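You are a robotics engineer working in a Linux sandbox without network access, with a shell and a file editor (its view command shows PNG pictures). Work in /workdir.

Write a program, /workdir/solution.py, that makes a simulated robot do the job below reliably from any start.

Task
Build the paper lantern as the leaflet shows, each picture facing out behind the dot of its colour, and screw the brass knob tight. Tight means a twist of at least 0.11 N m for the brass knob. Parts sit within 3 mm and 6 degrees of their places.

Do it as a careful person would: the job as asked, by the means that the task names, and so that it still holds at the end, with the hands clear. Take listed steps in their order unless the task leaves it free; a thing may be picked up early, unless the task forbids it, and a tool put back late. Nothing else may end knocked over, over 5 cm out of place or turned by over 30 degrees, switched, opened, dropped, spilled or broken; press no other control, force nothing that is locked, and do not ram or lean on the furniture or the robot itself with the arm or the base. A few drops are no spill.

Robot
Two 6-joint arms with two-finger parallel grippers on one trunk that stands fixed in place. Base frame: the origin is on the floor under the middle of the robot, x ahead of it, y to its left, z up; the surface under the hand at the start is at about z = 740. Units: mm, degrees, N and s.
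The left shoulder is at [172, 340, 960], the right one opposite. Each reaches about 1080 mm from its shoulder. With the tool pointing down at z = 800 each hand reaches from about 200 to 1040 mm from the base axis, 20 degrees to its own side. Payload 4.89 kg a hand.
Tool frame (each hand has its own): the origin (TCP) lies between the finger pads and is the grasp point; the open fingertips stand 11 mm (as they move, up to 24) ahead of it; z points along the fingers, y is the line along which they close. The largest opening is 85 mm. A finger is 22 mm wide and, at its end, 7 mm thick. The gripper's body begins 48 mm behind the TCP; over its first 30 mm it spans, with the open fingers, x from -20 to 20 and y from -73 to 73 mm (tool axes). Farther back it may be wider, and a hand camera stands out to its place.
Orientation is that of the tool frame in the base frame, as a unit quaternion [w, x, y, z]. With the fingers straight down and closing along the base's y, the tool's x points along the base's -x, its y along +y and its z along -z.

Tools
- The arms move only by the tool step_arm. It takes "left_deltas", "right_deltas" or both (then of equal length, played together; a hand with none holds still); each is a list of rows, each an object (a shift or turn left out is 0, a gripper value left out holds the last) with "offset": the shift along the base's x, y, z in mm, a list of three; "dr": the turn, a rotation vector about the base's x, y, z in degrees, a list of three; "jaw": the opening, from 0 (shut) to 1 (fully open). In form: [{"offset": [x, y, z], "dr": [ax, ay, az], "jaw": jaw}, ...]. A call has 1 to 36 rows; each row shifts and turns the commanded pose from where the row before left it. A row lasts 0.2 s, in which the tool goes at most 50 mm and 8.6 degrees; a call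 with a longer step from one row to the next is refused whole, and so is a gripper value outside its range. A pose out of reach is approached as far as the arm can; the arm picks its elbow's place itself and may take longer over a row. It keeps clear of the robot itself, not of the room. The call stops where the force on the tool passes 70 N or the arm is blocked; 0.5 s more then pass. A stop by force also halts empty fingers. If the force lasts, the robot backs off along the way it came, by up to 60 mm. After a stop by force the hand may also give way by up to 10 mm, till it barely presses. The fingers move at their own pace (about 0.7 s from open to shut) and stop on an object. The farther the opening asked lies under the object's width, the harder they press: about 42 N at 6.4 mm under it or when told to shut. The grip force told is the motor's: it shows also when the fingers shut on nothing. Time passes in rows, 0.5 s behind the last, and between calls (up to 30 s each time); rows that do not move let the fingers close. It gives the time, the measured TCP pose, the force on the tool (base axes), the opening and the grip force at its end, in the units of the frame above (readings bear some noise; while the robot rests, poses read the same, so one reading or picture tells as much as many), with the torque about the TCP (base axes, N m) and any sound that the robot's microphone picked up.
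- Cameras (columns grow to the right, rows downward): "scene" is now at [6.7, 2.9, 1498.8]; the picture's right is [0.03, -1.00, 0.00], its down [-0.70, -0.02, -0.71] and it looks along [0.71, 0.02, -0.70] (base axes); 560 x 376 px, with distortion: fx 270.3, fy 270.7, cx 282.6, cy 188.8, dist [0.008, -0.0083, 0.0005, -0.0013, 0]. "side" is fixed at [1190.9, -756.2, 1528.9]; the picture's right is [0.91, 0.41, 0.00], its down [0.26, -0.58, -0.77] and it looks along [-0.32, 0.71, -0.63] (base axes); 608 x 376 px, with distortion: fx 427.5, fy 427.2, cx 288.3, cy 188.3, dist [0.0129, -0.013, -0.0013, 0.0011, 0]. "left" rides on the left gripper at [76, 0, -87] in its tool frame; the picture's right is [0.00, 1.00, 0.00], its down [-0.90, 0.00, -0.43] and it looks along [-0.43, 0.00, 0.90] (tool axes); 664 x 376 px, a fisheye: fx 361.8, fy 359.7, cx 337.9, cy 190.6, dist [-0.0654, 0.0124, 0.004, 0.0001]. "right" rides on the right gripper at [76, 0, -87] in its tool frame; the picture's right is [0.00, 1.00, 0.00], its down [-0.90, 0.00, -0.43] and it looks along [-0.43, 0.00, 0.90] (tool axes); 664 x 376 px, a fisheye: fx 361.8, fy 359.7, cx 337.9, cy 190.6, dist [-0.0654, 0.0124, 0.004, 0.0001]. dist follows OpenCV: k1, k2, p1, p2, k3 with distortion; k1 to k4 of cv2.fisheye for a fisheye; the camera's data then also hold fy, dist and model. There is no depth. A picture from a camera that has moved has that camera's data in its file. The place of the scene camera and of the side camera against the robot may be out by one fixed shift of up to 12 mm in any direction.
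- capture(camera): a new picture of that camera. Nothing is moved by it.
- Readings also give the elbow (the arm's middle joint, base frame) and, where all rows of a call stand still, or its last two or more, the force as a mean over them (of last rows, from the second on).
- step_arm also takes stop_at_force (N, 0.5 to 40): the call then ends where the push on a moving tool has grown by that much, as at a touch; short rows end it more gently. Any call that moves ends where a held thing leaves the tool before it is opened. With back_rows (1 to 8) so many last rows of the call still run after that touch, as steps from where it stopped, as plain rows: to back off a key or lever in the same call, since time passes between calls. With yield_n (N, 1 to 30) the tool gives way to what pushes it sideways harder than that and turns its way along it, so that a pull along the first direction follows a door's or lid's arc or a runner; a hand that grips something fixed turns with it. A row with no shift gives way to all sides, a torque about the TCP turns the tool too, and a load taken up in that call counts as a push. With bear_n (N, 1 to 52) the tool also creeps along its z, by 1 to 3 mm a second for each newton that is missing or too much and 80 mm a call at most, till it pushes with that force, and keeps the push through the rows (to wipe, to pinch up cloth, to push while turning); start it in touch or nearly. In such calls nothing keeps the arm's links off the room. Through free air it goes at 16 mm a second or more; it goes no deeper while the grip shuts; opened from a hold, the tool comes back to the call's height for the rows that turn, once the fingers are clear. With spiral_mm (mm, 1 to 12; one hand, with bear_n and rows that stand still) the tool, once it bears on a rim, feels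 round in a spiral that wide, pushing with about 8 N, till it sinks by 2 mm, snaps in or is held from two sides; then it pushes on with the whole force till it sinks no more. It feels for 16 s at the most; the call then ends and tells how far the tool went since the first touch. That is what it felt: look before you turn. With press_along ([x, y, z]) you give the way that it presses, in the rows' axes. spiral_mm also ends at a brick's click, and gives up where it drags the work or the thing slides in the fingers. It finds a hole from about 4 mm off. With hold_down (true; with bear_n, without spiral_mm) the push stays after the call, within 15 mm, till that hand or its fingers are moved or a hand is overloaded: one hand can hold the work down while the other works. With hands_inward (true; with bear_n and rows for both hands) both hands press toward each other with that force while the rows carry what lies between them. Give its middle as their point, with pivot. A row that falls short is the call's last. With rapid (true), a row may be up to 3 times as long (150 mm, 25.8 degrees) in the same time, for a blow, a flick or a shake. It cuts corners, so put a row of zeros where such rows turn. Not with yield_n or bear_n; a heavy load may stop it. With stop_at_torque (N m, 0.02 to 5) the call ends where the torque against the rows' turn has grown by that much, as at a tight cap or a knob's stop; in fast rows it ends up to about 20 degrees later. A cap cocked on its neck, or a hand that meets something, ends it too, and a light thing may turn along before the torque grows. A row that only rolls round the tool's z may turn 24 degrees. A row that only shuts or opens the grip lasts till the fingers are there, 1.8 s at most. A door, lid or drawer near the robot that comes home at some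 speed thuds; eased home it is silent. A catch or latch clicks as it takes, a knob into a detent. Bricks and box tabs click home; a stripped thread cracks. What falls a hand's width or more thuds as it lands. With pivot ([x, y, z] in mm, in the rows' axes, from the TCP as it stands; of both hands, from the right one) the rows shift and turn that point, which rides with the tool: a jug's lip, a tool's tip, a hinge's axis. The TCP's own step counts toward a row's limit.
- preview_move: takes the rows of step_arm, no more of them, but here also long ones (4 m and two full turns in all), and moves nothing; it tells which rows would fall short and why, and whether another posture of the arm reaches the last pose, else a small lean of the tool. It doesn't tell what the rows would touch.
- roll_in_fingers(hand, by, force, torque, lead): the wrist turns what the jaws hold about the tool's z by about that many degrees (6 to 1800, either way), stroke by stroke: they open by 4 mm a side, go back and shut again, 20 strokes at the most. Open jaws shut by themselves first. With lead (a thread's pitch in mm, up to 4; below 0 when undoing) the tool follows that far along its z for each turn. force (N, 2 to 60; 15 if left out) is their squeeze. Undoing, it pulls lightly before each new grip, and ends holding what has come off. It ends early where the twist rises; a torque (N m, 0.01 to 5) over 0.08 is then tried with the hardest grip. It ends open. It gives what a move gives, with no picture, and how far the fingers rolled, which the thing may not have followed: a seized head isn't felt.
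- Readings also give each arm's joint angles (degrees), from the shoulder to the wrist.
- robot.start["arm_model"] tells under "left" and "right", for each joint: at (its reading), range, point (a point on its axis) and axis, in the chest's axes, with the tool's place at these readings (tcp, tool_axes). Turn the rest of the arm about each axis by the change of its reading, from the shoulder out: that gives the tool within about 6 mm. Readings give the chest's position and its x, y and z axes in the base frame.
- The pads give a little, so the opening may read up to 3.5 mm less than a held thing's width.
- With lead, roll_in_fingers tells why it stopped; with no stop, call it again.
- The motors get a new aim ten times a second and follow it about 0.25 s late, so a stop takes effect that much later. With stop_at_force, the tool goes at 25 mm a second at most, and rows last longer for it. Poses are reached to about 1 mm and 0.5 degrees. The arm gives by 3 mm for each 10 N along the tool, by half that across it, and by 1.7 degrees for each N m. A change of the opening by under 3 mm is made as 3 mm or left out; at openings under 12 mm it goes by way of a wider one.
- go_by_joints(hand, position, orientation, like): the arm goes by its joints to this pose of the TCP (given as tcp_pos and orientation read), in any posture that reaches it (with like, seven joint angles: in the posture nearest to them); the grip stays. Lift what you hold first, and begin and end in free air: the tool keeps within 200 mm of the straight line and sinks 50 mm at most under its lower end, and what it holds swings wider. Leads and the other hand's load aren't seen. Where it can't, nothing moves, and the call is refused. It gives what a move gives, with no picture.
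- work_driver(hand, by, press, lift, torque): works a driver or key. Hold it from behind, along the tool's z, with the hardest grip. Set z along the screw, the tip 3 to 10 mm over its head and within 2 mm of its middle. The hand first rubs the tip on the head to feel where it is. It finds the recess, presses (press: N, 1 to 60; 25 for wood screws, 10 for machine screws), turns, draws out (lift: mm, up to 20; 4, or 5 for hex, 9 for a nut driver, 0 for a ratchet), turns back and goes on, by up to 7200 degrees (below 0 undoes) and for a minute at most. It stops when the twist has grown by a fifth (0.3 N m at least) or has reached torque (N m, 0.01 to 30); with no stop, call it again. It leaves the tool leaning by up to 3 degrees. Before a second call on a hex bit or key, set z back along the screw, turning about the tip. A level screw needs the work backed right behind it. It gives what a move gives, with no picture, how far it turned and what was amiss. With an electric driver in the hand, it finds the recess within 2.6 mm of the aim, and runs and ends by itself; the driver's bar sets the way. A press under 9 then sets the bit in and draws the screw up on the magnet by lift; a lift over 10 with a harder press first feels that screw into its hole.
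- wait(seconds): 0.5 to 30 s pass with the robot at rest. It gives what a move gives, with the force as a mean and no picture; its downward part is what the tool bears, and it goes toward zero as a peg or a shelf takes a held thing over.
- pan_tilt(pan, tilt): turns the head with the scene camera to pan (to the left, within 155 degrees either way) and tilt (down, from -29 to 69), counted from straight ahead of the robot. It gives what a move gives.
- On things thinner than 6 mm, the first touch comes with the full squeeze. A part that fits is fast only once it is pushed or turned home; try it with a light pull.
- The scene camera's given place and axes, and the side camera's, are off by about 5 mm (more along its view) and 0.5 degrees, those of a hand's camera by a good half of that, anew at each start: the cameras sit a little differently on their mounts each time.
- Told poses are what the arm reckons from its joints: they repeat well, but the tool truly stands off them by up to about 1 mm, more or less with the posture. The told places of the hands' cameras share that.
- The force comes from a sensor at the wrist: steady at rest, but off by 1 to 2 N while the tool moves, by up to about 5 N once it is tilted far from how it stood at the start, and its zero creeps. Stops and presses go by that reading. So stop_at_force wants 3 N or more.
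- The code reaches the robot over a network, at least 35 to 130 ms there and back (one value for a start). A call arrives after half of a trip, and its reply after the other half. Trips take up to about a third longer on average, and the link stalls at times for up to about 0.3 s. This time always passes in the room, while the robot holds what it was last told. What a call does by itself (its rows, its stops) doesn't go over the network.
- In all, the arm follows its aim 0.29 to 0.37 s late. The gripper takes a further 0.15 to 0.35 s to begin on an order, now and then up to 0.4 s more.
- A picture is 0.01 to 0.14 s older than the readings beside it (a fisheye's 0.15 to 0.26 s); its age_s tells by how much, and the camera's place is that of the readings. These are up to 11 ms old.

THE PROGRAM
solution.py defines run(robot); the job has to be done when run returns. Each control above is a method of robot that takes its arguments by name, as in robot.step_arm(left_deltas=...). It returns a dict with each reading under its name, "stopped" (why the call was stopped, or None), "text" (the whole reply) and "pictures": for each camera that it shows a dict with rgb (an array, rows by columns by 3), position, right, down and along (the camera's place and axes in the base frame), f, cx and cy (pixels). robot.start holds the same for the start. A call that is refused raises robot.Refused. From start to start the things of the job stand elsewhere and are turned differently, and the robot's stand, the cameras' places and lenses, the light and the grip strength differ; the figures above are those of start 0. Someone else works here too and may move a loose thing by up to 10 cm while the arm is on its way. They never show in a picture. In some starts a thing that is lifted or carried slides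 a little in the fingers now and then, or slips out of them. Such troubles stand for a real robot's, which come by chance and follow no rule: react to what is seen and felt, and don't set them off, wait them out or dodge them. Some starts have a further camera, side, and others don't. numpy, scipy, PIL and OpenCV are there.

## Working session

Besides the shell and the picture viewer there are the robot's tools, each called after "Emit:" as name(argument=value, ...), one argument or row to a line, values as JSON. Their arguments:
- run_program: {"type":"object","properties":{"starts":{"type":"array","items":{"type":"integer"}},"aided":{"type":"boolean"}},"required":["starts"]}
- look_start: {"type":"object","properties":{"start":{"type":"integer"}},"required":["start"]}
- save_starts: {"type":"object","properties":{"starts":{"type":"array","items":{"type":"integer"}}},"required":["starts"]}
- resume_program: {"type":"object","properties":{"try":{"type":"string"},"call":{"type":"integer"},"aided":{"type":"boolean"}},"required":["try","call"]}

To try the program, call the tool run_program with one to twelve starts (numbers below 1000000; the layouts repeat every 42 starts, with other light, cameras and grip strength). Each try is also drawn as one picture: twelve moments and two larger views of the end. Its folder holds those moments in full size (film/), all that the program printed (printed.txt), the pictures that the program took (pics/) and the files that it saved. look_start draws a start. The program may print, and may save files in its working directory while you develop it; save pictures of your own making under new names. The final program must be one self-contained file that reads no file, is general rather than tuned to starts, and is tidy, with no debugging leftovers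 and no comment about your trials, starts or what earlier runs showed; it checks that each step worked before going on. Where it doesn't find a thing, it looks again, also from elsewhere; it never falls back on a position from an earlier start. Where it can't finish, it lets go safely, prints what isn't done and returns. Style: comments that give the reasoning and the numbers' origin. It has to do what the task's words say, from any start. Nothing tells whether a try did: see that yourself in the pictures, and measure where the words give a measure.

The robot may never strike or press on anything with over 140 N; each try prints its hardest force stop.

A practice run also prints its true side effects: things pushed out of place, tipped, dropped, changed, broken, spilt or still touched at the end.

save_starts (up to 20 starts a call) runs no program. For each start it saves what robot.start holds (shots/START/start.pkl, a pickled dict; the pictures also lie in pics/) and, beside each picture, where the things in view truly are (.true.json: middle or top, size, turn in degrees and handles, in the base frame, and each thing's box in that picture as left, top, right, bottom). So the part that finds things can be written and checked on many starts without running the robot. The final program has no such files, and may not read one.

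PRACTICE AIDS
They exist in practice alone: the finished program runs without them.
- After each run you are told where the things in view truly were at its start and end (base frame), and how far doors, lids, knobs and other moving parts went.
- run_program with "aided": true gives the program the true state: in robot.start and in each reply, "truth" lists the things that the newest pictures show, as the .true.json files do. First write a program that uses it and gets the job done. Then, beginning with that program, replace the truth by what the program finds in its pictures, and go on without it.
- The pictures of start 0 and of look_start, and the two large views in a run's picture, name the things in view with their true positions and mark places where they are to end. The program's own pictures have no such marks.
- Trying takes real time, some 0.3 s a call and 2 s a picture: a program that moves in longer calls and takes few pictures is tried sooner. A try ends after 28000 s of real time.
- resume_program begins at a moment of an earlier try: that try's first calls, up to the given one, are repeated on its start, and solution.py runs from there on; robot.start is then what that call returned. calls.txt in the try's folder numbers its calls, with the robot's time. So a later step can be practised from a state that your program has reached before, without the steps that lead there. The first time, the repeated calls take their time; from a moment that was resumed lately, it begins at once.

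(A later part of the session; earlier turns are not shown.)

Emit:
run_program(
  starts=[1022,1023,1024,1025,1026,1027,1028,1029],
  aided=true,
)

```text
start 1022: the program ran to its end; ended at 445 s after 216 calls; force stops 0; side effects: an candle on the floor; pressed on craft table with the arm or base; picture: runs/027_start1022/film.png
truly, at the start (base frame, mm): battery candle middle [846.0, 47.0, 765.0], turned -66.0 degrees; frosted glass chimney middle [568.0, -54.0, 773.0], turned 43.0 degrees; grooved post middle [753.0, 314.0, 812.0], turned 82.0 degrees; grooved post middle [704.0, 320.0, 812.0], turned -8.0 degrees; grooved post middle [654.0, 327.0, 812.0], turned -98.0 degrees; grooved post middle [605.0, 334.0, 812.0], turned -8.0 degrees; yellow ginkgo panel middle [768.0, -383.0, 800.0], turned 53.0 degrees; red maple panel middle [480.0, -427.0, 800.0], turned 65.0 degrees; green bamboo panel middle [704.0, -470.0, 800.0], turned 53.0 degrees; purple violet panel middle [526.0, -329.0, 800.0], turned 65.0 degrees; top frame middle [771.0, -215.0, 745.0], turned 116.0 degrees; lantern lid middle [626.0, 100.0, 757.0], turned 64.0 degrees; brass knob middle [582.0, 220.0, 751.0], turned 135.0 degrees; post holder middle [679.0, 324.0, 749.0], turned 82.0 degrees; leaflet middle [350.0, -17.0, 873.0], turned 87.0 degrees; panel holder middle [503.0, -378.0, 754.0], turned 65.0 degrees
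truly, at the end (base frame, mm): battery candle middle [2542.0, -213.0, 19.0], turned 55.0 degrees; frosted glass chimney middle [700.0, -52.0, 791.0], turned -180.0 degrees; grooved post middle [811.0, -132.0, 749.0], turned -154.0 degrees; grooved post middle [704.0, 320.0, 812.0], turned -8.0 degrees; grooved post middle [654.0, 327.0, 812.0], turned -98.0 degrees; grooved post middle [605.0, 334.0, 812.0], turned -8.0 degrees; yellow ginkgo panel middle [768.0, -383.0, 800.0], turned 53.0 degrees; red maple panel middle [480.0, -427.0, 800.0], turned 65.0 degrees; green bamboo panel middle [704.0, -470.0, 800.0], turned 53.0 degrees; purple violet panel middle [526.0, -329.0, 800.0], turned 65.0 degrees; top frame middle [771.0, -215.0, 745.0], turned 116.0 degrees; lantern lid middle [626.0, 100.0, 757.0], turned 64.0 degrees; brass knob middle [588.0, 218.0, 751.0], turned 136.0 degrees; panel holder middle [503.0, -378.0, 754.0], turned 65.0 degrees
Trying again: the candle has left the fingers.
GAVE UP candle the candle is nowhere to be seen
Trying again: the chimney has left the fingers.
Trying again: the post has left the fingers.
GAVE UP post no hand can bring the post to its place
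Not finished: no hand can bring the post to its place. Not put in: post, post, post, post, green panel, yellow panel, red panel, purple panel, frame, lid, knob.
calls 216 clock 445 real 362 cpu 71

start 1023: the program ran to its end; ended at 574 s after 281 calls; force stops 0; side effects: none; picture: runs/027_start1023/film.png
truly, at the start (base frame, mm): battery candle middle [861.0, 205.0, 765.0], turned 100.0 degrees; frosted glass chimney middle [776.0, 178.0, 773.0], turned 173.0 degrees; grooved post middle [787.0, 411.0, 812.0], turned 95.0 degrees; grooved post middle [737.0, 407.0, 812.0], turned 5.0 degrees; grooved post middle [687.0, 403.0, 812.0], turned -85.0 degrees; grooved post middle [637.0, 399.0, 812.0], turned 5.0 degrees; yellow ginkgo panel middle [739.0, -344.0, 800.0], turned 90.0 degrees; red maple panel middle [646.0, -464.0, 800.0], turned 88.0 degrees; green bamboo panel middle [739.0, -452.0, 800.0], turned 90.0 degrees; purple violet panel middle [648.0, -356.0, 800.0], turned 88.0 degrees; top frame middle [916.0, -228.0, 745.0], turned -45.0 degrees; lantern lid middle [653.0, 142.0, 757.0], turned -163.0 degrees; brass knob middle [747.0, 108.0, 751.0], turned -146.0 degrees; leaflet middle [475.0, -172.0, 873.0], turned 96.0 degrees; post holder middle [712.0, 405.0, 749.0], turned 95.0 degrees; panel holder middle [647.0, -410.0, 754.0], turned 88.0 degrees
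truly, at the end (base frame, mm): battery candle middle [801.0, -51.0, 783.0], turned -33.0 degrees; frosted glass chimney middle [732.0, 83.0, 768.0], turned 1.0 degrees; grooved post middle [883.0, -9.0, 749.0], turned -178.0 degrees; grooved post middle [737.0, 407.0, 812.0], turned 5.0 degrees; grooved post middle [848.0, -2.0, 812.0], turned -180.0 degrees; grooved post middle [637.0, 399.0, 812.0], turned 5.0 degrees; yellow ginkgo panel middle [739.0, -344.0, 800.0], turned 90.0 degrees; red maple panel middle [646.0, -464.0, 800.0], turned 88.0 degrees; green bamboo panel middle [739.0, -452.0, 800.0], turned 90.0 degrees; purple violet panel middle [648.0, -356.0, 800.0], turned 88.0 degrees; top frame middle [916.0, -228.0, 745.0], turned -45.0 degrees; lantern lid middle [653.0, 142.0, 757.0], turned -163.0 degrees; brass knob middle [737.0, 155.0, 751.0], turned 29.0 degrees; leaflet middle [475.0, -172.0, 873.0], turned 96.0 degrees
Trying again: the knob has left the fingers.
GAVE UP knob no hand can bring the knob to its place
Trying again: the candle has left the fingers.
Trying again: the chimney is not where it was.
Trying again: the chimney has left the fingers.
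GAVE UP chimney the chimney is nowhere to be seen
Trying again: the post has left the fingers.
Trying again: the post has left the fingers.
GAVE UP post no hand can bring the post to its place
Not finished: no hand can bring the post to its place. Not put in: post, post, post, red panel, purple panel, green panel, yellow panel, frame, lid, knob.
calls 281 clock 574 real 453 cpu 79

start 1024: the program ran to its end; ended at 509 s after 238 calls; force stops 0; side effects: none; picture: runs/027_start1024/film.png
truly, at the start (base frame, mm): battery candle middle [433.0, 117.0, 765.0], turned -162.0 degrees; frosted glass chimney middle [961.0, 159.0, 773.0], turned -149.0 degrees; grooved post middle [793.0, 316.0, 812.0], turned 83.0 degrees; grooved post middle [743.0, 322.0, 812.0], turned -7.0 degrees; grooved post middle [693.0, 329.0, 812.0], turned -97.0 degrees; grooved post middle [644.0, 335.0, 812.0], turned -7.0 degrees; yellow ginkgo panel middle [685.0, -405.0, 800.0], turned 87.0 degrees; red maple panel middle [558.0, -445.0, 800.0], turned 87.0 degrees; green bamboo panel middle [679.0, -513.0, 800.0], turned 87.0 degrees; purple violet panel middle [563.0, -337.0, 800.0], turned 87.0 degrees; top frame middle [833.0, -364.0, 745.0], turned -141.0 degrees; lantern lid middle [794.0, 142.0, 757.0], turned 53.0 degrees; brass knob middle [618.0, -89.0, 751.0], turned 22.0 degrees; panel holder middle [561.0, -391.0, 754.0], turned 87.0 degrees; panel holder middle [682.0, -459.0, 754.0], turned 87.0 degrees; leaflet middle [397.0, -187.0, 873.0], turned 96.0 degrees
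truly, at the end (base frame, mm): battery candle middle [416.0, 1.0, 762.0], turned 169.0 degrees; frosted glass chimney middle [750.0, -100.0, 791.0], turned -151.0 degrees; grooved post middle [793.0, 316.0, 812.0], turned 83.0 degrees; grooved post middle [743.0, 322.0, 812.0], turned -7.0 degrees; grooved post middle [619.0, 116.0, 749.0], turned -82.0 degrees; grooved post middle [644.0, 335.0, 812.0], turned -7.0 degrees; yellow ginkgo panel middle [685.0, -405.0, 800.0], turned 87.0 degrees; red maple panel middle [558.0, -445.0, 800.0], turned 87.0 degrees; green bamboo panel middle [679.0, -513.0, 800.0], turned 87.0 degrees; purple violet panel middle [563.0, -337.0, 800.0], turned 87.0 degrees; top frame middle [833.0, -364.0, 745.0], turned -141.0 degrees; lantern lid middle [794.0, 142.0, 757.0], turned 53.0 degrees; brass knob middle [675.0, 88.0, 751.0], turned 100.0 degrees; leaflet middle [397.0, -187.0, 873.0], turned 96.0 degrees; panel holder middle [561.0, -391.0, 754.0], turned 87.0 degrees
Trying again: the knob has left the fingers.
Trying again: the candle has left the fingers.
Trying again: the candle has left the fingers.
GAVE UP candle the candle is nowhere to be seen
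Trying again: the chimney has left the fingers.
Trying again: the post has left the fingers.
Trying again: the post has left the fingers.
GAVE UP post no hand can bring the post to its place
Not finished: no hand can bring the post to its place. Not put in: post, post, post, post, green panel, yellow panel, red panel, purple panel, frame, lid, knob.
calls 238 clock 509 real 392 cpu 74

start 1025: the program ran to its end; ended at 442 s after 207 calls; force stops 0; side effects: none; picture: runs/027_start1025/film.png
truly, at the start (base frame, mm): battery candle middle [666.0, -51.0, 765.0], turned -31.0 degrees; frosted glass chimney middle [869.0, 239.0, 773.0], turned 16.0 degrees; grooved post middle [939.0, 348.0, 812.0], turned 82.0 degrees; grooved post middle [889.0, 355.0, 812.0], turned -8.0 degrees; grooved post middle [839.0, 361.0, 812.0], turned -98.0 degrees; grooved post middle [790.0, 368.0, 812.0], turned -8.0 degrees; yellow ginkgo panel middle [742.0, -379.0, 800.0], turned 86.0 degrees; red maple panel middle [661.0, -343.0, 800.0], turned 96.0 degrees; green bamboo panel middle [735.0, -487.0, 800.0], turned 86.0 degrees; purple violet panel middle [650.0, -235.0, 800.0], turned 96.0 degrees; top frame middle [902.0, -239.0, 745.0], turned -23.0 degrees; lantern lid middle [584.0, 157.0, 757.0], turned 134.0 degrees; brass knob middle [736.0, 82.0, 751.0], turned 158.0 degrees; panel holder middle [656.0, -289.0, 754.0], turned 96.0 degrees; leaflet middle [438.0, -149.0, 873.0], turned 92.0 degrees; panel holder middle [739.0, -433.0, 754.0], turned 86.0 degrees
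truly, at the end (base frame, mm): battery candle middle [801.0, -51.0, 783.0], turned 64.0 degrees; frosted glass chimney middle [800.0, -50.0, 791.0], turned 66.0 degrees; grooved post middle [939.0, 348.0, 812.0], turned 82.0 degrees; grooved post middle [889.0, 355.0, 812.0], turned -8.0 degrees; grooved post middle [840.0, 361.0, 812.0], turned -98.0 degrees; grooved post middle [790.0, 368.0, 812.0], turned -8.0 degrees; yellow ginkgo panel middle [742.0, -379.0, 800.0], turned 86.0 degrees; red maple panel middle [661.0, -343.0, 800.0], turned 96.0 degrees; green bamboo panel middle [735.0, -487.0, 800.0], turned 86.0 degrees; purple violet panel middle [650.0, -235.0, 800.0], turned 96.0 degrees; top frame middle [902.0, -239.0, 745.0], turned -23.0 degrees; lantern lid middle [584.0, 157.0, 757.0], turned 134.0 degrees; brass knob middle [736.0, 82.0, 751.0], turned 158.0 degrees; leaflet middle [438.0, -149.0, 873.0], turned 92.0 degrees
Trying again: the candle has left the fingers.
Trying again: the chimney has left the fingers.
Trying again: the post has left the fingers.
GAVE UP post the post is nowhere to be seen
Not finished: the post is nowhere to be seen. Not put in: post, post, post, post, red panel, purple panel, green panel, yellow panel, frame, lid, knob.
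calls 207 clock 442 real 349 cpu 62

start 1026: the program ran to its end; ended at 1036 s after 458 calls; force stops 0; side effects: none; picture: runs/027_start1026/film.png
truly, at the start (base frame, mm): battery candle middle [680.0, -82.0, 765.0], turned -160.0 degrees; frosted glass chimney middle [853.0, 271.0, 773.0], turned 59.0 degrees; grooved post middle [850.0, 377.0, 812.0], turned 55.0 degrees; grooved post middle [809.0, 406.0, 812.0], turned -35.0 degrees; grooved post middle [768.0, 435.0, 812.0], turned -125.0 degrees; grooved post middle [728.0, 464.0, 812.0], turned -35.0 degrees; yellow ginkgo panel middle [795.0, -316.0, 800.0], turned 90.0 degrees; red maple panel middle [660.0, -375.0, 800.0], turned 63.0 degrees; green bamboo panel middle [795.0, -424.0, 800.0], turned 90.0 degrees; purple violet panel middle [710.0, -279.0, 800.0], turned 63.0 degrees; top frame middle [1028.0, -196.0, 745.0], turned 134.0 degrees; lantern lid middle [697.0, 180.0, 757.0], turned 95.0 degrees; brass knob middle [789.0, 117.0, 751.0], turned -140.0 degrees; panel holder middle [685.0, -327.0, 754.0], turned 63.0 degrees; leaflet middle [501.0, 43.0, 873.0], turned 93.0 degrees; panel holder middle [795.0, -370.0, 754.0], turned 90.0 degrees
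truly, at the end (base frame, mm): battery candle middle [850.0, -1.0, 783.0], turned 11.0 degrees; frosted glass chimney middle [851.0, -1.0, 791.0], turned 11.0 degrees; grooved post middle [962.0, 278.0, 749.0], turned 174.0 degrees; grooved post middle [809.0, 407.0, 812.0], turned -35.0 degrees; grooved post middle [768.0, 436.0, 812.0], turned -125.0 degrees; grooved post middle [971.0, 126.0, 749.0], turned 103.0 degrees; yellow ginkgo panel middle [795.0, -316.0, 800.0], turned 90.0 degrees; red maple panel middle [660.0, -375.0, 800.0], turned 63.0 degrees; green bamboo panel middle [795.0, -424.0, 800.0], turned 90.0 degrees; purple violet panel middle [710.0, -279.0, 800.0], turned 63.0 degrees; top frame middle [1028.0, -196.0, 745.0], turned 134.0 degrees; lantern lid middle [696.0, 180.0, 758.0], turned 96.0 degrees; brass knob middle [754.0, 217.0, 751.0], turned 29.0 degrees
Trying again: the knob has left the fingers.
Trying again: the candle has left the fingers.
Trying again: the chimney has left the fingers.
Trying again: the post has left the fingers.
Trying again: the post has left the fingers.
GAVE UP post the post could not be put in
Not finished: the post could not be put in. Not put in: post, post, post, post, red panel, purple panel, green panel, yellow panel, frame, lid, knob.
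calls 458 clock 1036 real 840 cpu 134

start 1027: the program ran to its end; ended at 427 s after 185 calls; force stops 0; side effects: none; picture: runs/027_start1027/film.png
truly, at the start (base frame, mm): battery candle middle [1044.0, 155.0, 765.0], turned 101.0 degrees; frosted glass chimney middle [834.0, 338.0, 773.0], turned -159.0 degrees; grooved post middle [743.0, 358.0, 812.0], turned 119.0 degrees; grooved post middle [700.0, 334.0, 812.0], turned 29.0 degrees; grooved post middle [656.0, 309.0, 812.0], turned -61.0 degrees; grooved post middle [612.0, 285.0, 812.0], turned 29.0 degrees; yellow ginkgo panel middle [743.0, -388.0, 800.0], turned 91.0 degrees; red maple panel middle [675.0, -294.0, 800.0], turned 91.0 degrees; green bamboo panel middle [744.0, -496.0, 800.0], turned 91.0 degrees; purple violet panel middle [673.0, -186.0, 800.0], turned 91.0 degrees; top frame middle [921.0, -306.0, 745.0], turned 63.0 degrees; lantern lid middle [650.0, 491.0, 757.0], turned -106.0 degrees; brass knob middle [644.0, 81.0, 751.0], turned -36.0 degrees; panel holder middle [674.0, -240.0, 754.0], turned 91.0 degrees; leaflet middle [461.0, -2.0, 873.0], turned 94.0 degrees; iron lantern base middle [800.0, -50.0, 753.0], turned 90.0 degrees
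truly, at the end (base frame, mm): battery candle middle [1102.0, 210.0, 759.0], turned 135.0 degrees; frosted glass chimney middle [801.0, -51.0, 791.0], turned 49.0 degrees; grooved post middle [743.0, 358.0, 812.0], turned 119.0 degrees; grooved post middle [700.0, 334.0, 812.0], turned 29.0 degrees; grooved post middle [656.0, 309.0, 812.0], turned -61.0 degrees; grooved post middle [854.0, -31.0, 767.0], turned 45.0 degrees; yellow ginkgo panel middle [743.0, -388.0, 800.0], turned 91.0 degrees; red maple panel middle [675.0, -294.0, 800.0], turned 91.0 degrees; green bamboo panel middle [744.0, -496.0, 800.0], turned 91.0 degrees; purple violet panel middle [673.0, -186.0, 800.0], turned 91.0 degrees; top frame middle [921.0, -306.0, 745.0], turned 63.0 degrees; lantern lid middle [650.0, 491.0, 757.0], turned -106.0 degrees; brass knob middle [644.0, 81.0, 751.0], turned -36.0 degrees
Trying again: the candle has left the fingers.
GAVE UP candle no hand can bring the candle to its place
Trying again: the chimney has left the fingers.
Trying again: the post has left the fingers.
GAVE UP post the post is nowhere to be seen
Not finished: the post is nowhere to be seen. Not put in: post, post, post, post, red panel, purple panel, green panel, yellow panel, frame, lid, knob.
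calls 185 clock 427 real 348 cpu 73

start 1028: the program ran to its end; ended at 479 s after 239 calls; force stops 0; side effects: none; picture: runs/027_start1028/film.png
truly, at the start (base frame, mm): battery candle middle [630.0, -49.0, 765.0], turned -100.0 degrees; frosted glass chimney middle [638.0, 85.0, 773.0], turned 91.0 degrees; grooved post middle [718.0, 386.0, 812.0], turned 108.0 degrees; grooved post middle [670.0, 371.0, 812.0], turned 18.0 degrees; grooved post middle [622.0, 356.0, 812.0], turned -72.0 degrees; grooved post middle [575.0, 341.0, 812.0], turned 18.0 degrees; yellow ginkgo panel middle [703.0, -363.0, 800.0], turned 92.0 degrees; red maple panel middle [604.0, -421.0, 800.0], turned 103.0 degrees; green bamboo panel middle [706.0, -471.0, 800.0], turned 92.0 degrees; purple violet panel middle [580.0, -316.0, 800.0], turned 103.0 degrees; top frame middle [904.0, -325.0, 745.0], turned 125.0 degrees; lantern lid middle [657.0, 218.0, 757.0], turned -104.0 degrees; brass knob middle [767.0, 53.0, 751.0], turned -103.0 degrees; panel holder middle [592.0, -369.0, 754.0], turned 103.0 degrees; panel holder middle [704.0, -417.0, 754.0], turned 92.0 degrees; leaflet middle [407.0, -150.0, 873.0], turned 91.0 degrees
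truly, at the end (base frame, mm): battery candle middle [749.0, -51.0, 784.0], turned -126.0 degrees; frosted glass chimney middle [750.0, -50.0, 791.0], turned 89.0 degrees; grooved post middle [718.0, 386.0, 812.0], turned 108.0 degrees; grooved post middle [670.0, 371.0, 812.0], turned 18.0 degrees; grooved post middle [649.0, 323.0, 805.0], turned -86.0 degrees; grooved post middle [575.0, 341.0, 812.0], turned 18.0 degrees; yellow ginkgo panel middle [703.0, -363.0, 800.0], turned 92.0 degrees; red maple panel middle [604.0, -421.0, 800.0], turned 103.0 degrees; green bamboo panel middle [706.0, -471.0, 800.0], turned 92.0 degrees; purple violet panel middle [580.0, -316.0, 800.0], turned 103.0 degrees; top frame middle [904.0, -325.0, 745.0], turned 125.0 degrees; lantern lid middle [657.0, 218.0, 757.0], turned -104.0 degrees; brass knob middle [706.0, -102.0, 769.0], turned -169.0 degrees; leaflet middle [407.0, -150.0, 873.0], turned 91.0 degrees
Trying again: the knob has left the fingers.
GAVE UP knob the knob is nowhere to be seen
Trying again: the candle has left the fingers.
Trying again: the chimney has left the fingers.
Trying again: the post has left the fingers.
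GAVE UP post the post is nowhere to be seen
Not finished: the post is nowhere to be seen. Not put in: post, post, post, post, green panel, yellow panel, red panel, purple panel, frame, lid, knob.
calls 239 clock 478 real 387 cpu 80

start 1029: the program ran to its end; ended at 64 s after 27 calls; force stops 0; side effects: none; picture: runs/027_start1029/film.png
truly, at the start (base frame, mm): battery candle middle [879.0, 155.0, 765.0], turned 164.0 degrees; frosted glass chimney middle [619.0, 11.0, 773.0], turned -52.0 degrees; grooved post middle [915.0, 307.0, 812.0], turned 108.0 degrees; grooved post middle [867.0, 291.0, 812.0], turned 18.0 degrees; grooved post middle [820.0, 276.0, 812.0], turned -72.0 degrees; grooved post middle [772.0, 261.0, 812.0], turned 18.0 degrees; yellow ginkgo panel middle [788.0, -466.0, 800.0], turned 87.0 degrees; red maple panel middle [670.0, -434.0, 800.0], turned 89.0 degrees; green bamboo panel middle [781.0, -574.0, 800.0], turned 87.0 degrees; purple violet panel middle [672.0, -326.0, 800.0], turned 89.0 degrees; top frame middle [924.0, -301.0, 745.0], turned -161.0 degrees; lantern lid middle [767.0, 146.0, 757.0], turned 129.0 degrees; brass knob middle [697.0, 44.0, 751.0], turned 136.0 degrees; panel holder middle [671.0, -380.0, 754.0], turned 89.0 degrees; leaflet middle [447.0, -108.0, 873.0], turned 86.0 degrees; panel holder middle [785.0, -520.0, 754.0], turned 87.0 degrees
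truly, at the end (base frame, mm): battery candle middle [879.0, 155.0, 765.0], turned 164.0 degrees; frosted glass chimney middle [619.0, 11.0, 773.0], turned -52.0 degrees; grooved post middle [915.0, 307.0, 812.0], turned 108.0 degrees; grooved post middle [867.0, 291.0, 812.0], turned 18.0 degrees; grooved post middle [820.0, 276.0, 812.0], turned -72.0 degrees; grooved post middle [772.0, 261.0, 812.0], turned 18.0 degrees; yellow ginkgo panel middle [788.0, -466.0, 800.0], turned 87.0 degrees; red maple panel middle [670.0, -434.0, 800.0], turned 89.0 degrees; green bamboo panel middle [781.0, -574.0, 800.0], turned 87.0 degrees; purple violet panel middle [672.0, -326.0, 800.0], turned 89.0 degrees; top frame middle [924.0, -301.0, 745.0], turned -161.0 degrees; lantern lid middle [767.0, 146.0, 757.0], turned 129.0 degrees; brass knob middle [697.0, 44.0, 751.0], turned 136.0 degrees
Not finished: the left arm did not get through: stopped in row 9 (left hand): the arm was blocked (forearm on something outside); the commanded pose is now the measured one. Not put in: nothing.
calls 27 clock 64 real 46 cpu 7
```

```bash
cd /workdir; cat dev/cfg.json; ls runs | tail -20; wc -l dev/src/*.py; cat runs/027_start1029/log.txt | grep -v 'tip err' | cut -c1-190 | head -60; ls runs/027_start1029 runs/027_start1029/film
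```

```text
{"checkpoints":true,"patch":"/workdir/dev/p_drop.py"}
025_start1014
025_start1015
025_start1016
025_start1017
026_start1018
026_start1019
026_start1020
026_start1043
026_start1045
026_start1048
026_start1054
026_start1057
027_start1022
027_start1023
027_start1024
027_start1025
027_start1026
027_start1027
027_start1028
027_start1029
   86 dev/src/10_geometry.py
  189 dev/src/20_arm.py
  314 dev/src/30_vision.py
  208 dev/src/40_shapes.py
  219 dev/src/50_bench.py
  160 dev/src/60_grips.py
  217 dev/src/70_survey.py
  144 dev/src/75_watch.py
  232 dev/src/80_moves.py
   95 dev/src/85_knob.py
   71 dev/src/89_job.py
 1935 total
#1 t=3  left_deltas=9 rows -> [316.3, 503.5, 1110.0] F[0.3, 0.8, -0.9] T[-0.1, 0.02, -0.01] gap 85.2/0.1  
#2 t=5  right_deltas=10 rows -> [592.0, -349.6, 1109.5] F[-0.4, -0.4, 0.1] T[0.08, -0.05, -0.02] gap 85.2/0.0  
#3 t=9  right_deltas=15 rows -> [330.6, -429.5, 1130.1] F[-0.1, 0.1, 0.5] T[0.02, -0.01, 0.0] gap 85.2/0.1  
#4 t=13  left_deltas=15 rows -> [520.1, 140.6, 1120.2] F[0.4, 0.3, 0.0] T[-0.07, 0.04, -0.02] gap 85.2/0.0  
#5 capture left
#6 t=16  left_deltas=8 rows -> [730.3, 140.6, 1074.4] F[-0.5, 0.1, 0.1] T[-0.02, -0.12, 0.03] gap 85.2/0.0  
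#7 capture left
#8 t=19  left_deltas=10 rows -> [760.0, 419.5, 1075.1] F[-0.2, 0.3, -0.5] T[-0.03, -0.07, -0.01] gap 85.2/0.1  
#9 capture left
#10 t=24  left_deltas=21 rows -> [499.8, 420.1, 1109.7] F[-0.4, 1.1, -0.2] T[-0.16, -0.1, 0.04] gap 85.2/0.1  
#11 capture left
#12 t=27  left_deltas=11 rows -> [330.2, 430.4, 1130.4] F[-0.6, 0.3, -1.2] T[-0.06, -0.12, -0.02] gap 85.2/0.1  
#13 t=30  right_deltas=13 rows -> [519.5, -140.3, 1119.2] F[-0.2, -0.9, 0.4] T[0.13, -0.06, -0.05] gap 85.2/0.1  
#14 capture right
#15 t=33  right_deltas=8 rows -> [729.9, -140.4, 1075.6] F[-0.8, -0.5, 0.4] T[0.08, -0.11, -0.01] gap 85.2/0.1  
#16 capture right
#17 t=36  right_deltas=10 rows -> [759.8, -419.4, 1075.1] F[-0.1, -0.6, 0.4] T[0.11, -0.01, -0.02] gap 85.2/0.0  
#18 capture right
#19 t=41  right_deltas=21 rows -> [500.0, -420.1, 1110.2] F[-0.5, -0.9, 0.7] T[0.14, -0.09, -0.03] gap 85.2/0.1  
#20 capture right
   find base [ 805.3 -100.9  740. ] -1 score 0.38 1.4s
   find leaflet [ 448.9 -110.2  740. ] 85 score 0.23 2.6s
#21 t=49  right_deltas=7 rows -> [330.4, -429.9, 1129.8] F[-0.3, 0.1, 0.1] T[0.01, -0.04, -0.02] gap 85.2/0.1  
#22 t=53  left_deltas=14 rows -> [569.9, 189.4, 1119.9] F[0.6, -0.2, -1.3] T[0.01, 0.12, -0.01] gap 85.2/0.0  
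#23 capture left
#24 t=55  left_deltas=8 rows -> [780.1, 190.1, 1075.4] F[-0.3, 0.4, -0.6] T[-0.07, -0.07, 0.02] gap 85.2/0.2  
#25 capture left
#26 t=58  left_deltas=10 rows -> [811.9, 435.5, 1075.5] F[0.3, 0.6, -0.5] T[-0.09, 0.03, 0.0] gap 85.2/0.1 stopped in row 9 (left hand): the arm was blocked (forearm on something outside) th
#27 t=64  left_deltas=26 rows -> [329.8, 431.3, 1129.2] F[0.2, 0.3, 0.1] T[-0.05, 0.01, -0.01] gap 85.2/0.1  the left forearm leant on something, up to 27 N:
runs/027_start1029:
calls.txt
cap
film
film.png
log.txt
pics
printed.txt
solution.py

runs/027_start1029/film:
00_0s.png
01_5s.png
02_13s.png
03_19s.png
04_24s.png
05_30s.png
06_36s.png
07_41s.png
08_49s.png
09_55s.png
10_64s.png
11_64s.png
```

```bash
cd /workdir; cat dev/src/10_geometry.py dev/src/20_arm.py
```

```text
import collections
import functools
import itertools

import cv2
import numpy as np
from scipy import ndimage, optimize
from scipy.spatial.transform import Rotation

# ----------------------------------------------------------------------------
# Poses: 4 x 4 matrices in the base frame, mm and degrees
# ----------------------------------------------------------------------------

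UP = np.array([0.0, 0.0, 1.0])


def shift(x=0.0, y=0.0, z=0.0):
    T = np.eye(4)
    T[:3, 3] = x, y, z
    return T


def turn(x=0.0, y=0.0, z=0.0):
    """The turn with this rotation vector."""
    T = np.eye(4)
    T[:3, :3] = Rotation.from_rotvec([x, y, z], degrees=True).as_matrix()
    return T


def inv(T):
    return np.linalg.inv(T)


def apply(T, points):
    return np.asarray(points, float) @ T[:3, :3].T + T[:3, 3]


def unit(v):
    return v / (np.linalg.norm(v, axis=-1, keepdims=True) + 1e-12)


def rotvec(T):
    return Rotation.from_matrix(T[:3, :3]).as_rotvec(degrees=True)


def yaw_of(T):
    return np.degrees(np.arctan2(T[1, 0], T[0, 0]))


def tilt_of(T):
    return np.degrees(np.arccos(np.clip(T[2, 2], -1, 1)))


def standing(x, y, z, yaw=0.0):
    return shift(x, y, z) @ turn(z=yaw)


def yawed(T, angle):
    """The pose turned about the upright line through its origin."""
    return standing(*T[:3, 3], angle) @ shift(*-T[:3, 3]) @ T


def fingers_down(heading=0.0, lean=0.0):
    """Tool turn with the camera behind the fingers as seen along the heading.

    A positive lean swings the fingertips forward along the heading; the line
    along which the fingers close stays level."""
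    return turn(z=heading) @ turn(y=180.0 - lean)


def between(A, B, share):
    """The pose that lies this share of the straight way from A to B."""
    T = turn(*(share * rotvec(B @ inv(A)))) @ A
    T[:3, 3] = A[:3, 3] + share * (B[:3, 3] - A[:3, 3])
    return T


def apart(A, B):
    """Distance and angle between two poses."""
    return np.linalg.norm(B[:3, 3] - A[:3, 3]), np.linalg.norm(rotvec(B @ inv(A)))


class Trouble(Exception):
    """A step did not go as planned; the text says what was seen or felt."""


# ----------------------------------------------------------------------------
# The arms: kinematics, clearance and paths
# ----------------------------------------------------------------------------

TABLE = 740.0
# Link sizes and joint ranges as in robot.start["arm_model"], without its fixed third joint.
UPPER_ARM, FOREARM, SIDE_STEP, WRIST, TOOL = 425.0, 392.0, 134.0, 100.0, 242.0
# The ranges are cut by 5 degrees, and the elbow keeps a bend so that the arm stays in control.
JOINT_LOW = np.array([-165.0, -90.0, 10.0, -61.0, 25.0, -170.0])
JOINT_HIGH = np.array([165.0, 107.0, 159.0, 268.0, 155.0, 170.0])
MARGIN = 25.0  # kept free round a travelling arm, which cuts its corners
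NEAREST = SIDE_STEP + 50  # nearer to the first axis, the arm would swing wildly
CAMERA_MOUNT = shift(76, 0, -87) @ turn(y=-25.5) @ turn(z=90)


def fingertip(gap):
    """How far the tips stand ahead of the TCP: they swing on 57 mm links, 24 shut and 11 open."""
    return 24.0 - 57.0 + np.sqrt(57.0 ** 2 - (gap / 2 - 6.0) ** 2)


def hand_balls(gap):
    """Balls (x, y, z, radius) in the tool frame that cover the gripper and its camera."""
    tip, half = fingertip(gap), gap / 2
    balls = [(0, 0, z, 42) for z in (-105, -145, -185, -225, -265)]
    balls += [(82, 0, -100, 28), (50, 0, -115, 24)]
    for s in (1, -1):
        balls += [(x, s * (half + 3.5), tip - back, 3.6) for x in (-7.5, 0, 7.5) for back in (3.6, 12, 21)]
        balls += [(0, s * (half + 10), tip - 35, 13), (0, s * (half + 18), tip - 52, 16),
                  (0, s * 52, -66, 22), (0, s * 20, -68, 22)]
    return np.array(balls, float)


def box_balls(half, middle=(0, 0, 0)):
    """Balls that fill a box, to stand for a thing in the hand."""
    radius = min(min(half), 12.0)
    axes = [np.linspace(radius - h, h - radius, int((h - radius) // 10) + 1 + (h > radius)) for h in half]
    return np.array([(*np.add(p, middle), radius) for p in itertools.product(*axes)])


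class Arm:
    """Closed-form kinematics in the elbow-up posture in which the robot starts."""

    def __init__(self, name):
        self.name = name
        self.side = 1 if name == "left" else -1
        self.foot = np.array([60.0, 420.0 * self.side, 960.0])

    def axes(self, swing):
        azimuth = -self.side * swing
        out = np.stack([np.cos(azimuth), np.sin(azimuth), 0 * azimuth], -1)
        return out, -self.side * np.cross(UP, out)

    def forward(self, joints):
        """Tool poses and balls that cover the links, for rows of joint angles."""
        q = np.radians(np.atleast_2d(joints))
        out, inward = self.axes(q[:, 0])
        a, b, c, d, e = (v[:, None] for v in (q[:, 1], q[:, 1] + q[:, 2], q[:, 1] + q[:, 2] - q[:, 3],
                                              q[:, 4], q[:, 5]))
        elbow = self.foot + 7 * inward + UPPER_ARM * (out * np.sin(a) + UP * np.cos(a))
        wrist = elbow + FOREARM * (out * np.sin(b) + UP * np.cos(b))
        ahead = out * np.cos(c) - UP * np.sin(c)
        z = inward * np.cos(d) + self.side * np.cross(ahead, inward) * np.sin(d)
        x = -ahead * np.cos(e) + self.side * np.cross(z, ahead) * np.sin(e)
        knuckle = wrist + (SIDE_STEP - 7) * inward
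        T = np.tile(np.eye(4), (len(q), 1, 1))
        T[:, :3] = np.stack([x, np.cross(z, x), z, knuckle + WRIST * ahead + TOOL * z], -1)
        links = [(self.foot + 138 * inward, elbow + 131 * inward, 85, 12), (elbow, wrist, 45, 15),
                 (elbow + 20 * inward, elbow + 140 * inward, 62, 4), (wrist - 20 * inward, knuckle, 45, 5),
                 (knuckle - 10 * ahead, knuckle + WRIST * ahead, 42, 4)]
        balls = [np.c_[p + s * (r - p), np.full(len(q), radius)]
                 for p, r, radius, count in links for s in np.linspace(0, 1, count)]
        return T, np.stack(balls, 1)

    def hub(self, T):
        """The wrist's last joint as seen from the arm's foot, and its distance from the first axis."""
        hub = T[..., :3, 3] - TOOL * T[..., :3, 2] - self.foot
        return hub, np.hypot(hub[..., 0], hub[..., 1])

    def joints(self, T, slack=0.0):
        """Joint angles for a tool pose, or None where it is out of reach or range."""
        z, (hub, radius) = T[:3, 2], self.hub(T)
        if radius < NEAREST:
            return None
        swing = -self.side * np.arctan2(hub[1], hub[0]) - np.arcsin(SIDE_STEP / radius)
        out, inward = self.axes(swing)
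        ahead = unit(self.side * np.cross(inward, z))
        wrist = hub - WRIST * ahead
        r, h = wrist @ out, wrist[2]
        cos_elbow = (r * r + h * h - UPPER_ARM ** 2 - FOREARM ** 2) / (2 * UPPER_ARM * FOREARM)
        if abs(cos_elbow) >= 1:
            return None
        elbow = np.arccos(cos_elbow)
        shoulder = np.arctan2(r, h) - np.arctan2(FOREARM * np.sin(elbow), UPPER_ARM + FOREARM * cos_elbow)
        pitch = np.arctan2(-ahead[2], ahead @ out)
        roll = np.arctan2(self.side * np.cross(z, ahead) @ T[:3, 0], -ahead @ T[:3, 0])
        q = np.degrees([swing, shoulder, elbow, shoulder + elbow - pitch, np.arccos(z @ inward), roll])
        return q if np.all((q >= JOINT_LOW - slack) & (q <= JOINT_HIGH + slack)) else None

    def balls(self, joints, tool_balls):
        T, links = self.forward(joints)
        centres = tool_balls[:, :3] @ T[:, :3, :3].transpose(0, 2, 1) + T[:, None, :3, 3]
        radii = np.broadcast_to(tool_balls[:, 3:], centres.shape[:2] + (1,))
        return np.concatenate([links, np.concatenate([centres, radii], -1)], 1)


class Room:
    """What an arm must keep clear of: solids (pose, half sizes, round or not) and the other arm's balls."""

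    def __init__(self, solids, others):
        self.solids = [(inv(T), np.array(half, float), is_round) for T, half, is_round in solids]
        self.others = others

    def clearance(self, balls):
        """The least gap for each set of balls."""
        return self.gaps(balls).min(1)

    def gaps(self, balls):
        centres, radii = balls[..., :3], balls[..., 3]
        squares = ((centres ** 2).sum(-1)[..., None] + (self.others[:, :3] ** 2).sum(-1)
                   - 2 * centres @ self.others[:, :3].T)
        gap = (np.sqrt(np.maximum(squares, 0)) - self.others[:, 3]).min(-1)
        for into, half, is_round in self.solids:
            gap = np.minimum(gap, distance_to_solid(apply(into, centres), half, is_round))
        return gap - radii


def distance_to_solid(points, half, is_round):
    """From points in its own frame to a box or an upright cylinder; below 0 inside."""
    over = np.abs(points) - half
    if is_round:
        over = np.stack([np.hypot(points[..., 0], points[..., 1]) - half[0], over[..., 2]], -1)
    return np.sqrt((np.maximum(over, 0) ** 2).sum(-1)) + np.minimum(over.max(-1), 0)


def joint_line(a, b, step):
    # The roll moves nothing far from the tool, so it counts for a quarter.
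    count = int(np.max(np.abs(b - a) * [1, 1, 1, 0.6, 0.5, 0.25]) / step) + 2
    return np.linspace(a, b, count)


def way_up(arm, T, tool_balls, room):
    """Joint angles along the line straight up from a pose, for as long as that gains room up to the margin."""
    heights = np.arange(0, 81, 10)
    line = list(itertools.takewhile(lambda q: q is not None, (arm.joints(shift(z=z) @ T, 2.0) for z in heights)))
    if not line:
        return []
    gaps = np.minimum(room.clearance(arm.balls(line, tool_balls)), MARGIN)
    return line[:np.argmax(gaps - 0.1 * heights[:len(line)]) + 1]


def find_path(arm, start, goal, tool_balls, room):
    """Joint angles to pass through from start to goal, or None.

    Where an end lies nearer to something than the margin, the gap has to grow
    from there. A blocked straight way is bent by one or two points, raised
    ones first."""
    ends = room.clearance(arm.balls([start, goal], tool_balls))

    def free(a, b):
        q = joint_line(a, b, 1.2)
        need = MARGIN
        for end, gap in zip((start, goal), ends):
            need = np.minimum(need, gap - 1.5 + 0.8 * np.abs(q - end)[:, :3].max(1))
        return (arm.hub(arm.forward(q)[0])[1].min() >= NEAREST
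                and np.all(room.clearance(arm.balls(q, tool_balls)) >= need))

    if free(start, goal):
        return [goal]

    def raised(q, by):
        # Lifting the shoulder raises the hand; the wrist takes the turn back.
        return np.clip(q + [0, -by, 0, -by, 0, 0], JOINT_LOW, JOINT_HIGH)

    rng = np.random.default_rng(0)
    options = []
    for by in (3, 6, 9, 13, 18, 24, 30):
        options += [[raised((start + goal) / 2, by)], [raised(start, by), raised(goal, by)],
                    [raised(start, by)], [raised(goal, by)]]
    for spread in np.linspace(0.3, 1.5, 150):
        options.append([np.clip(raised(start + share * (goal - start), rng.uniform(0, 30))
                                + spread * rng.normal(0, [12, 8, 15, 15, 8, 10]), JOINT_LOW, JOINT_HIGH)
                        for share in np.sort(rng.uniform(0, 1, rng.integers(1, 3)))])
    for points in options:
        way = [start, *points, goal]
        if all(free(a, b) for a, b in zip(way, way[1:])):
            return way[1:]
    return None
```

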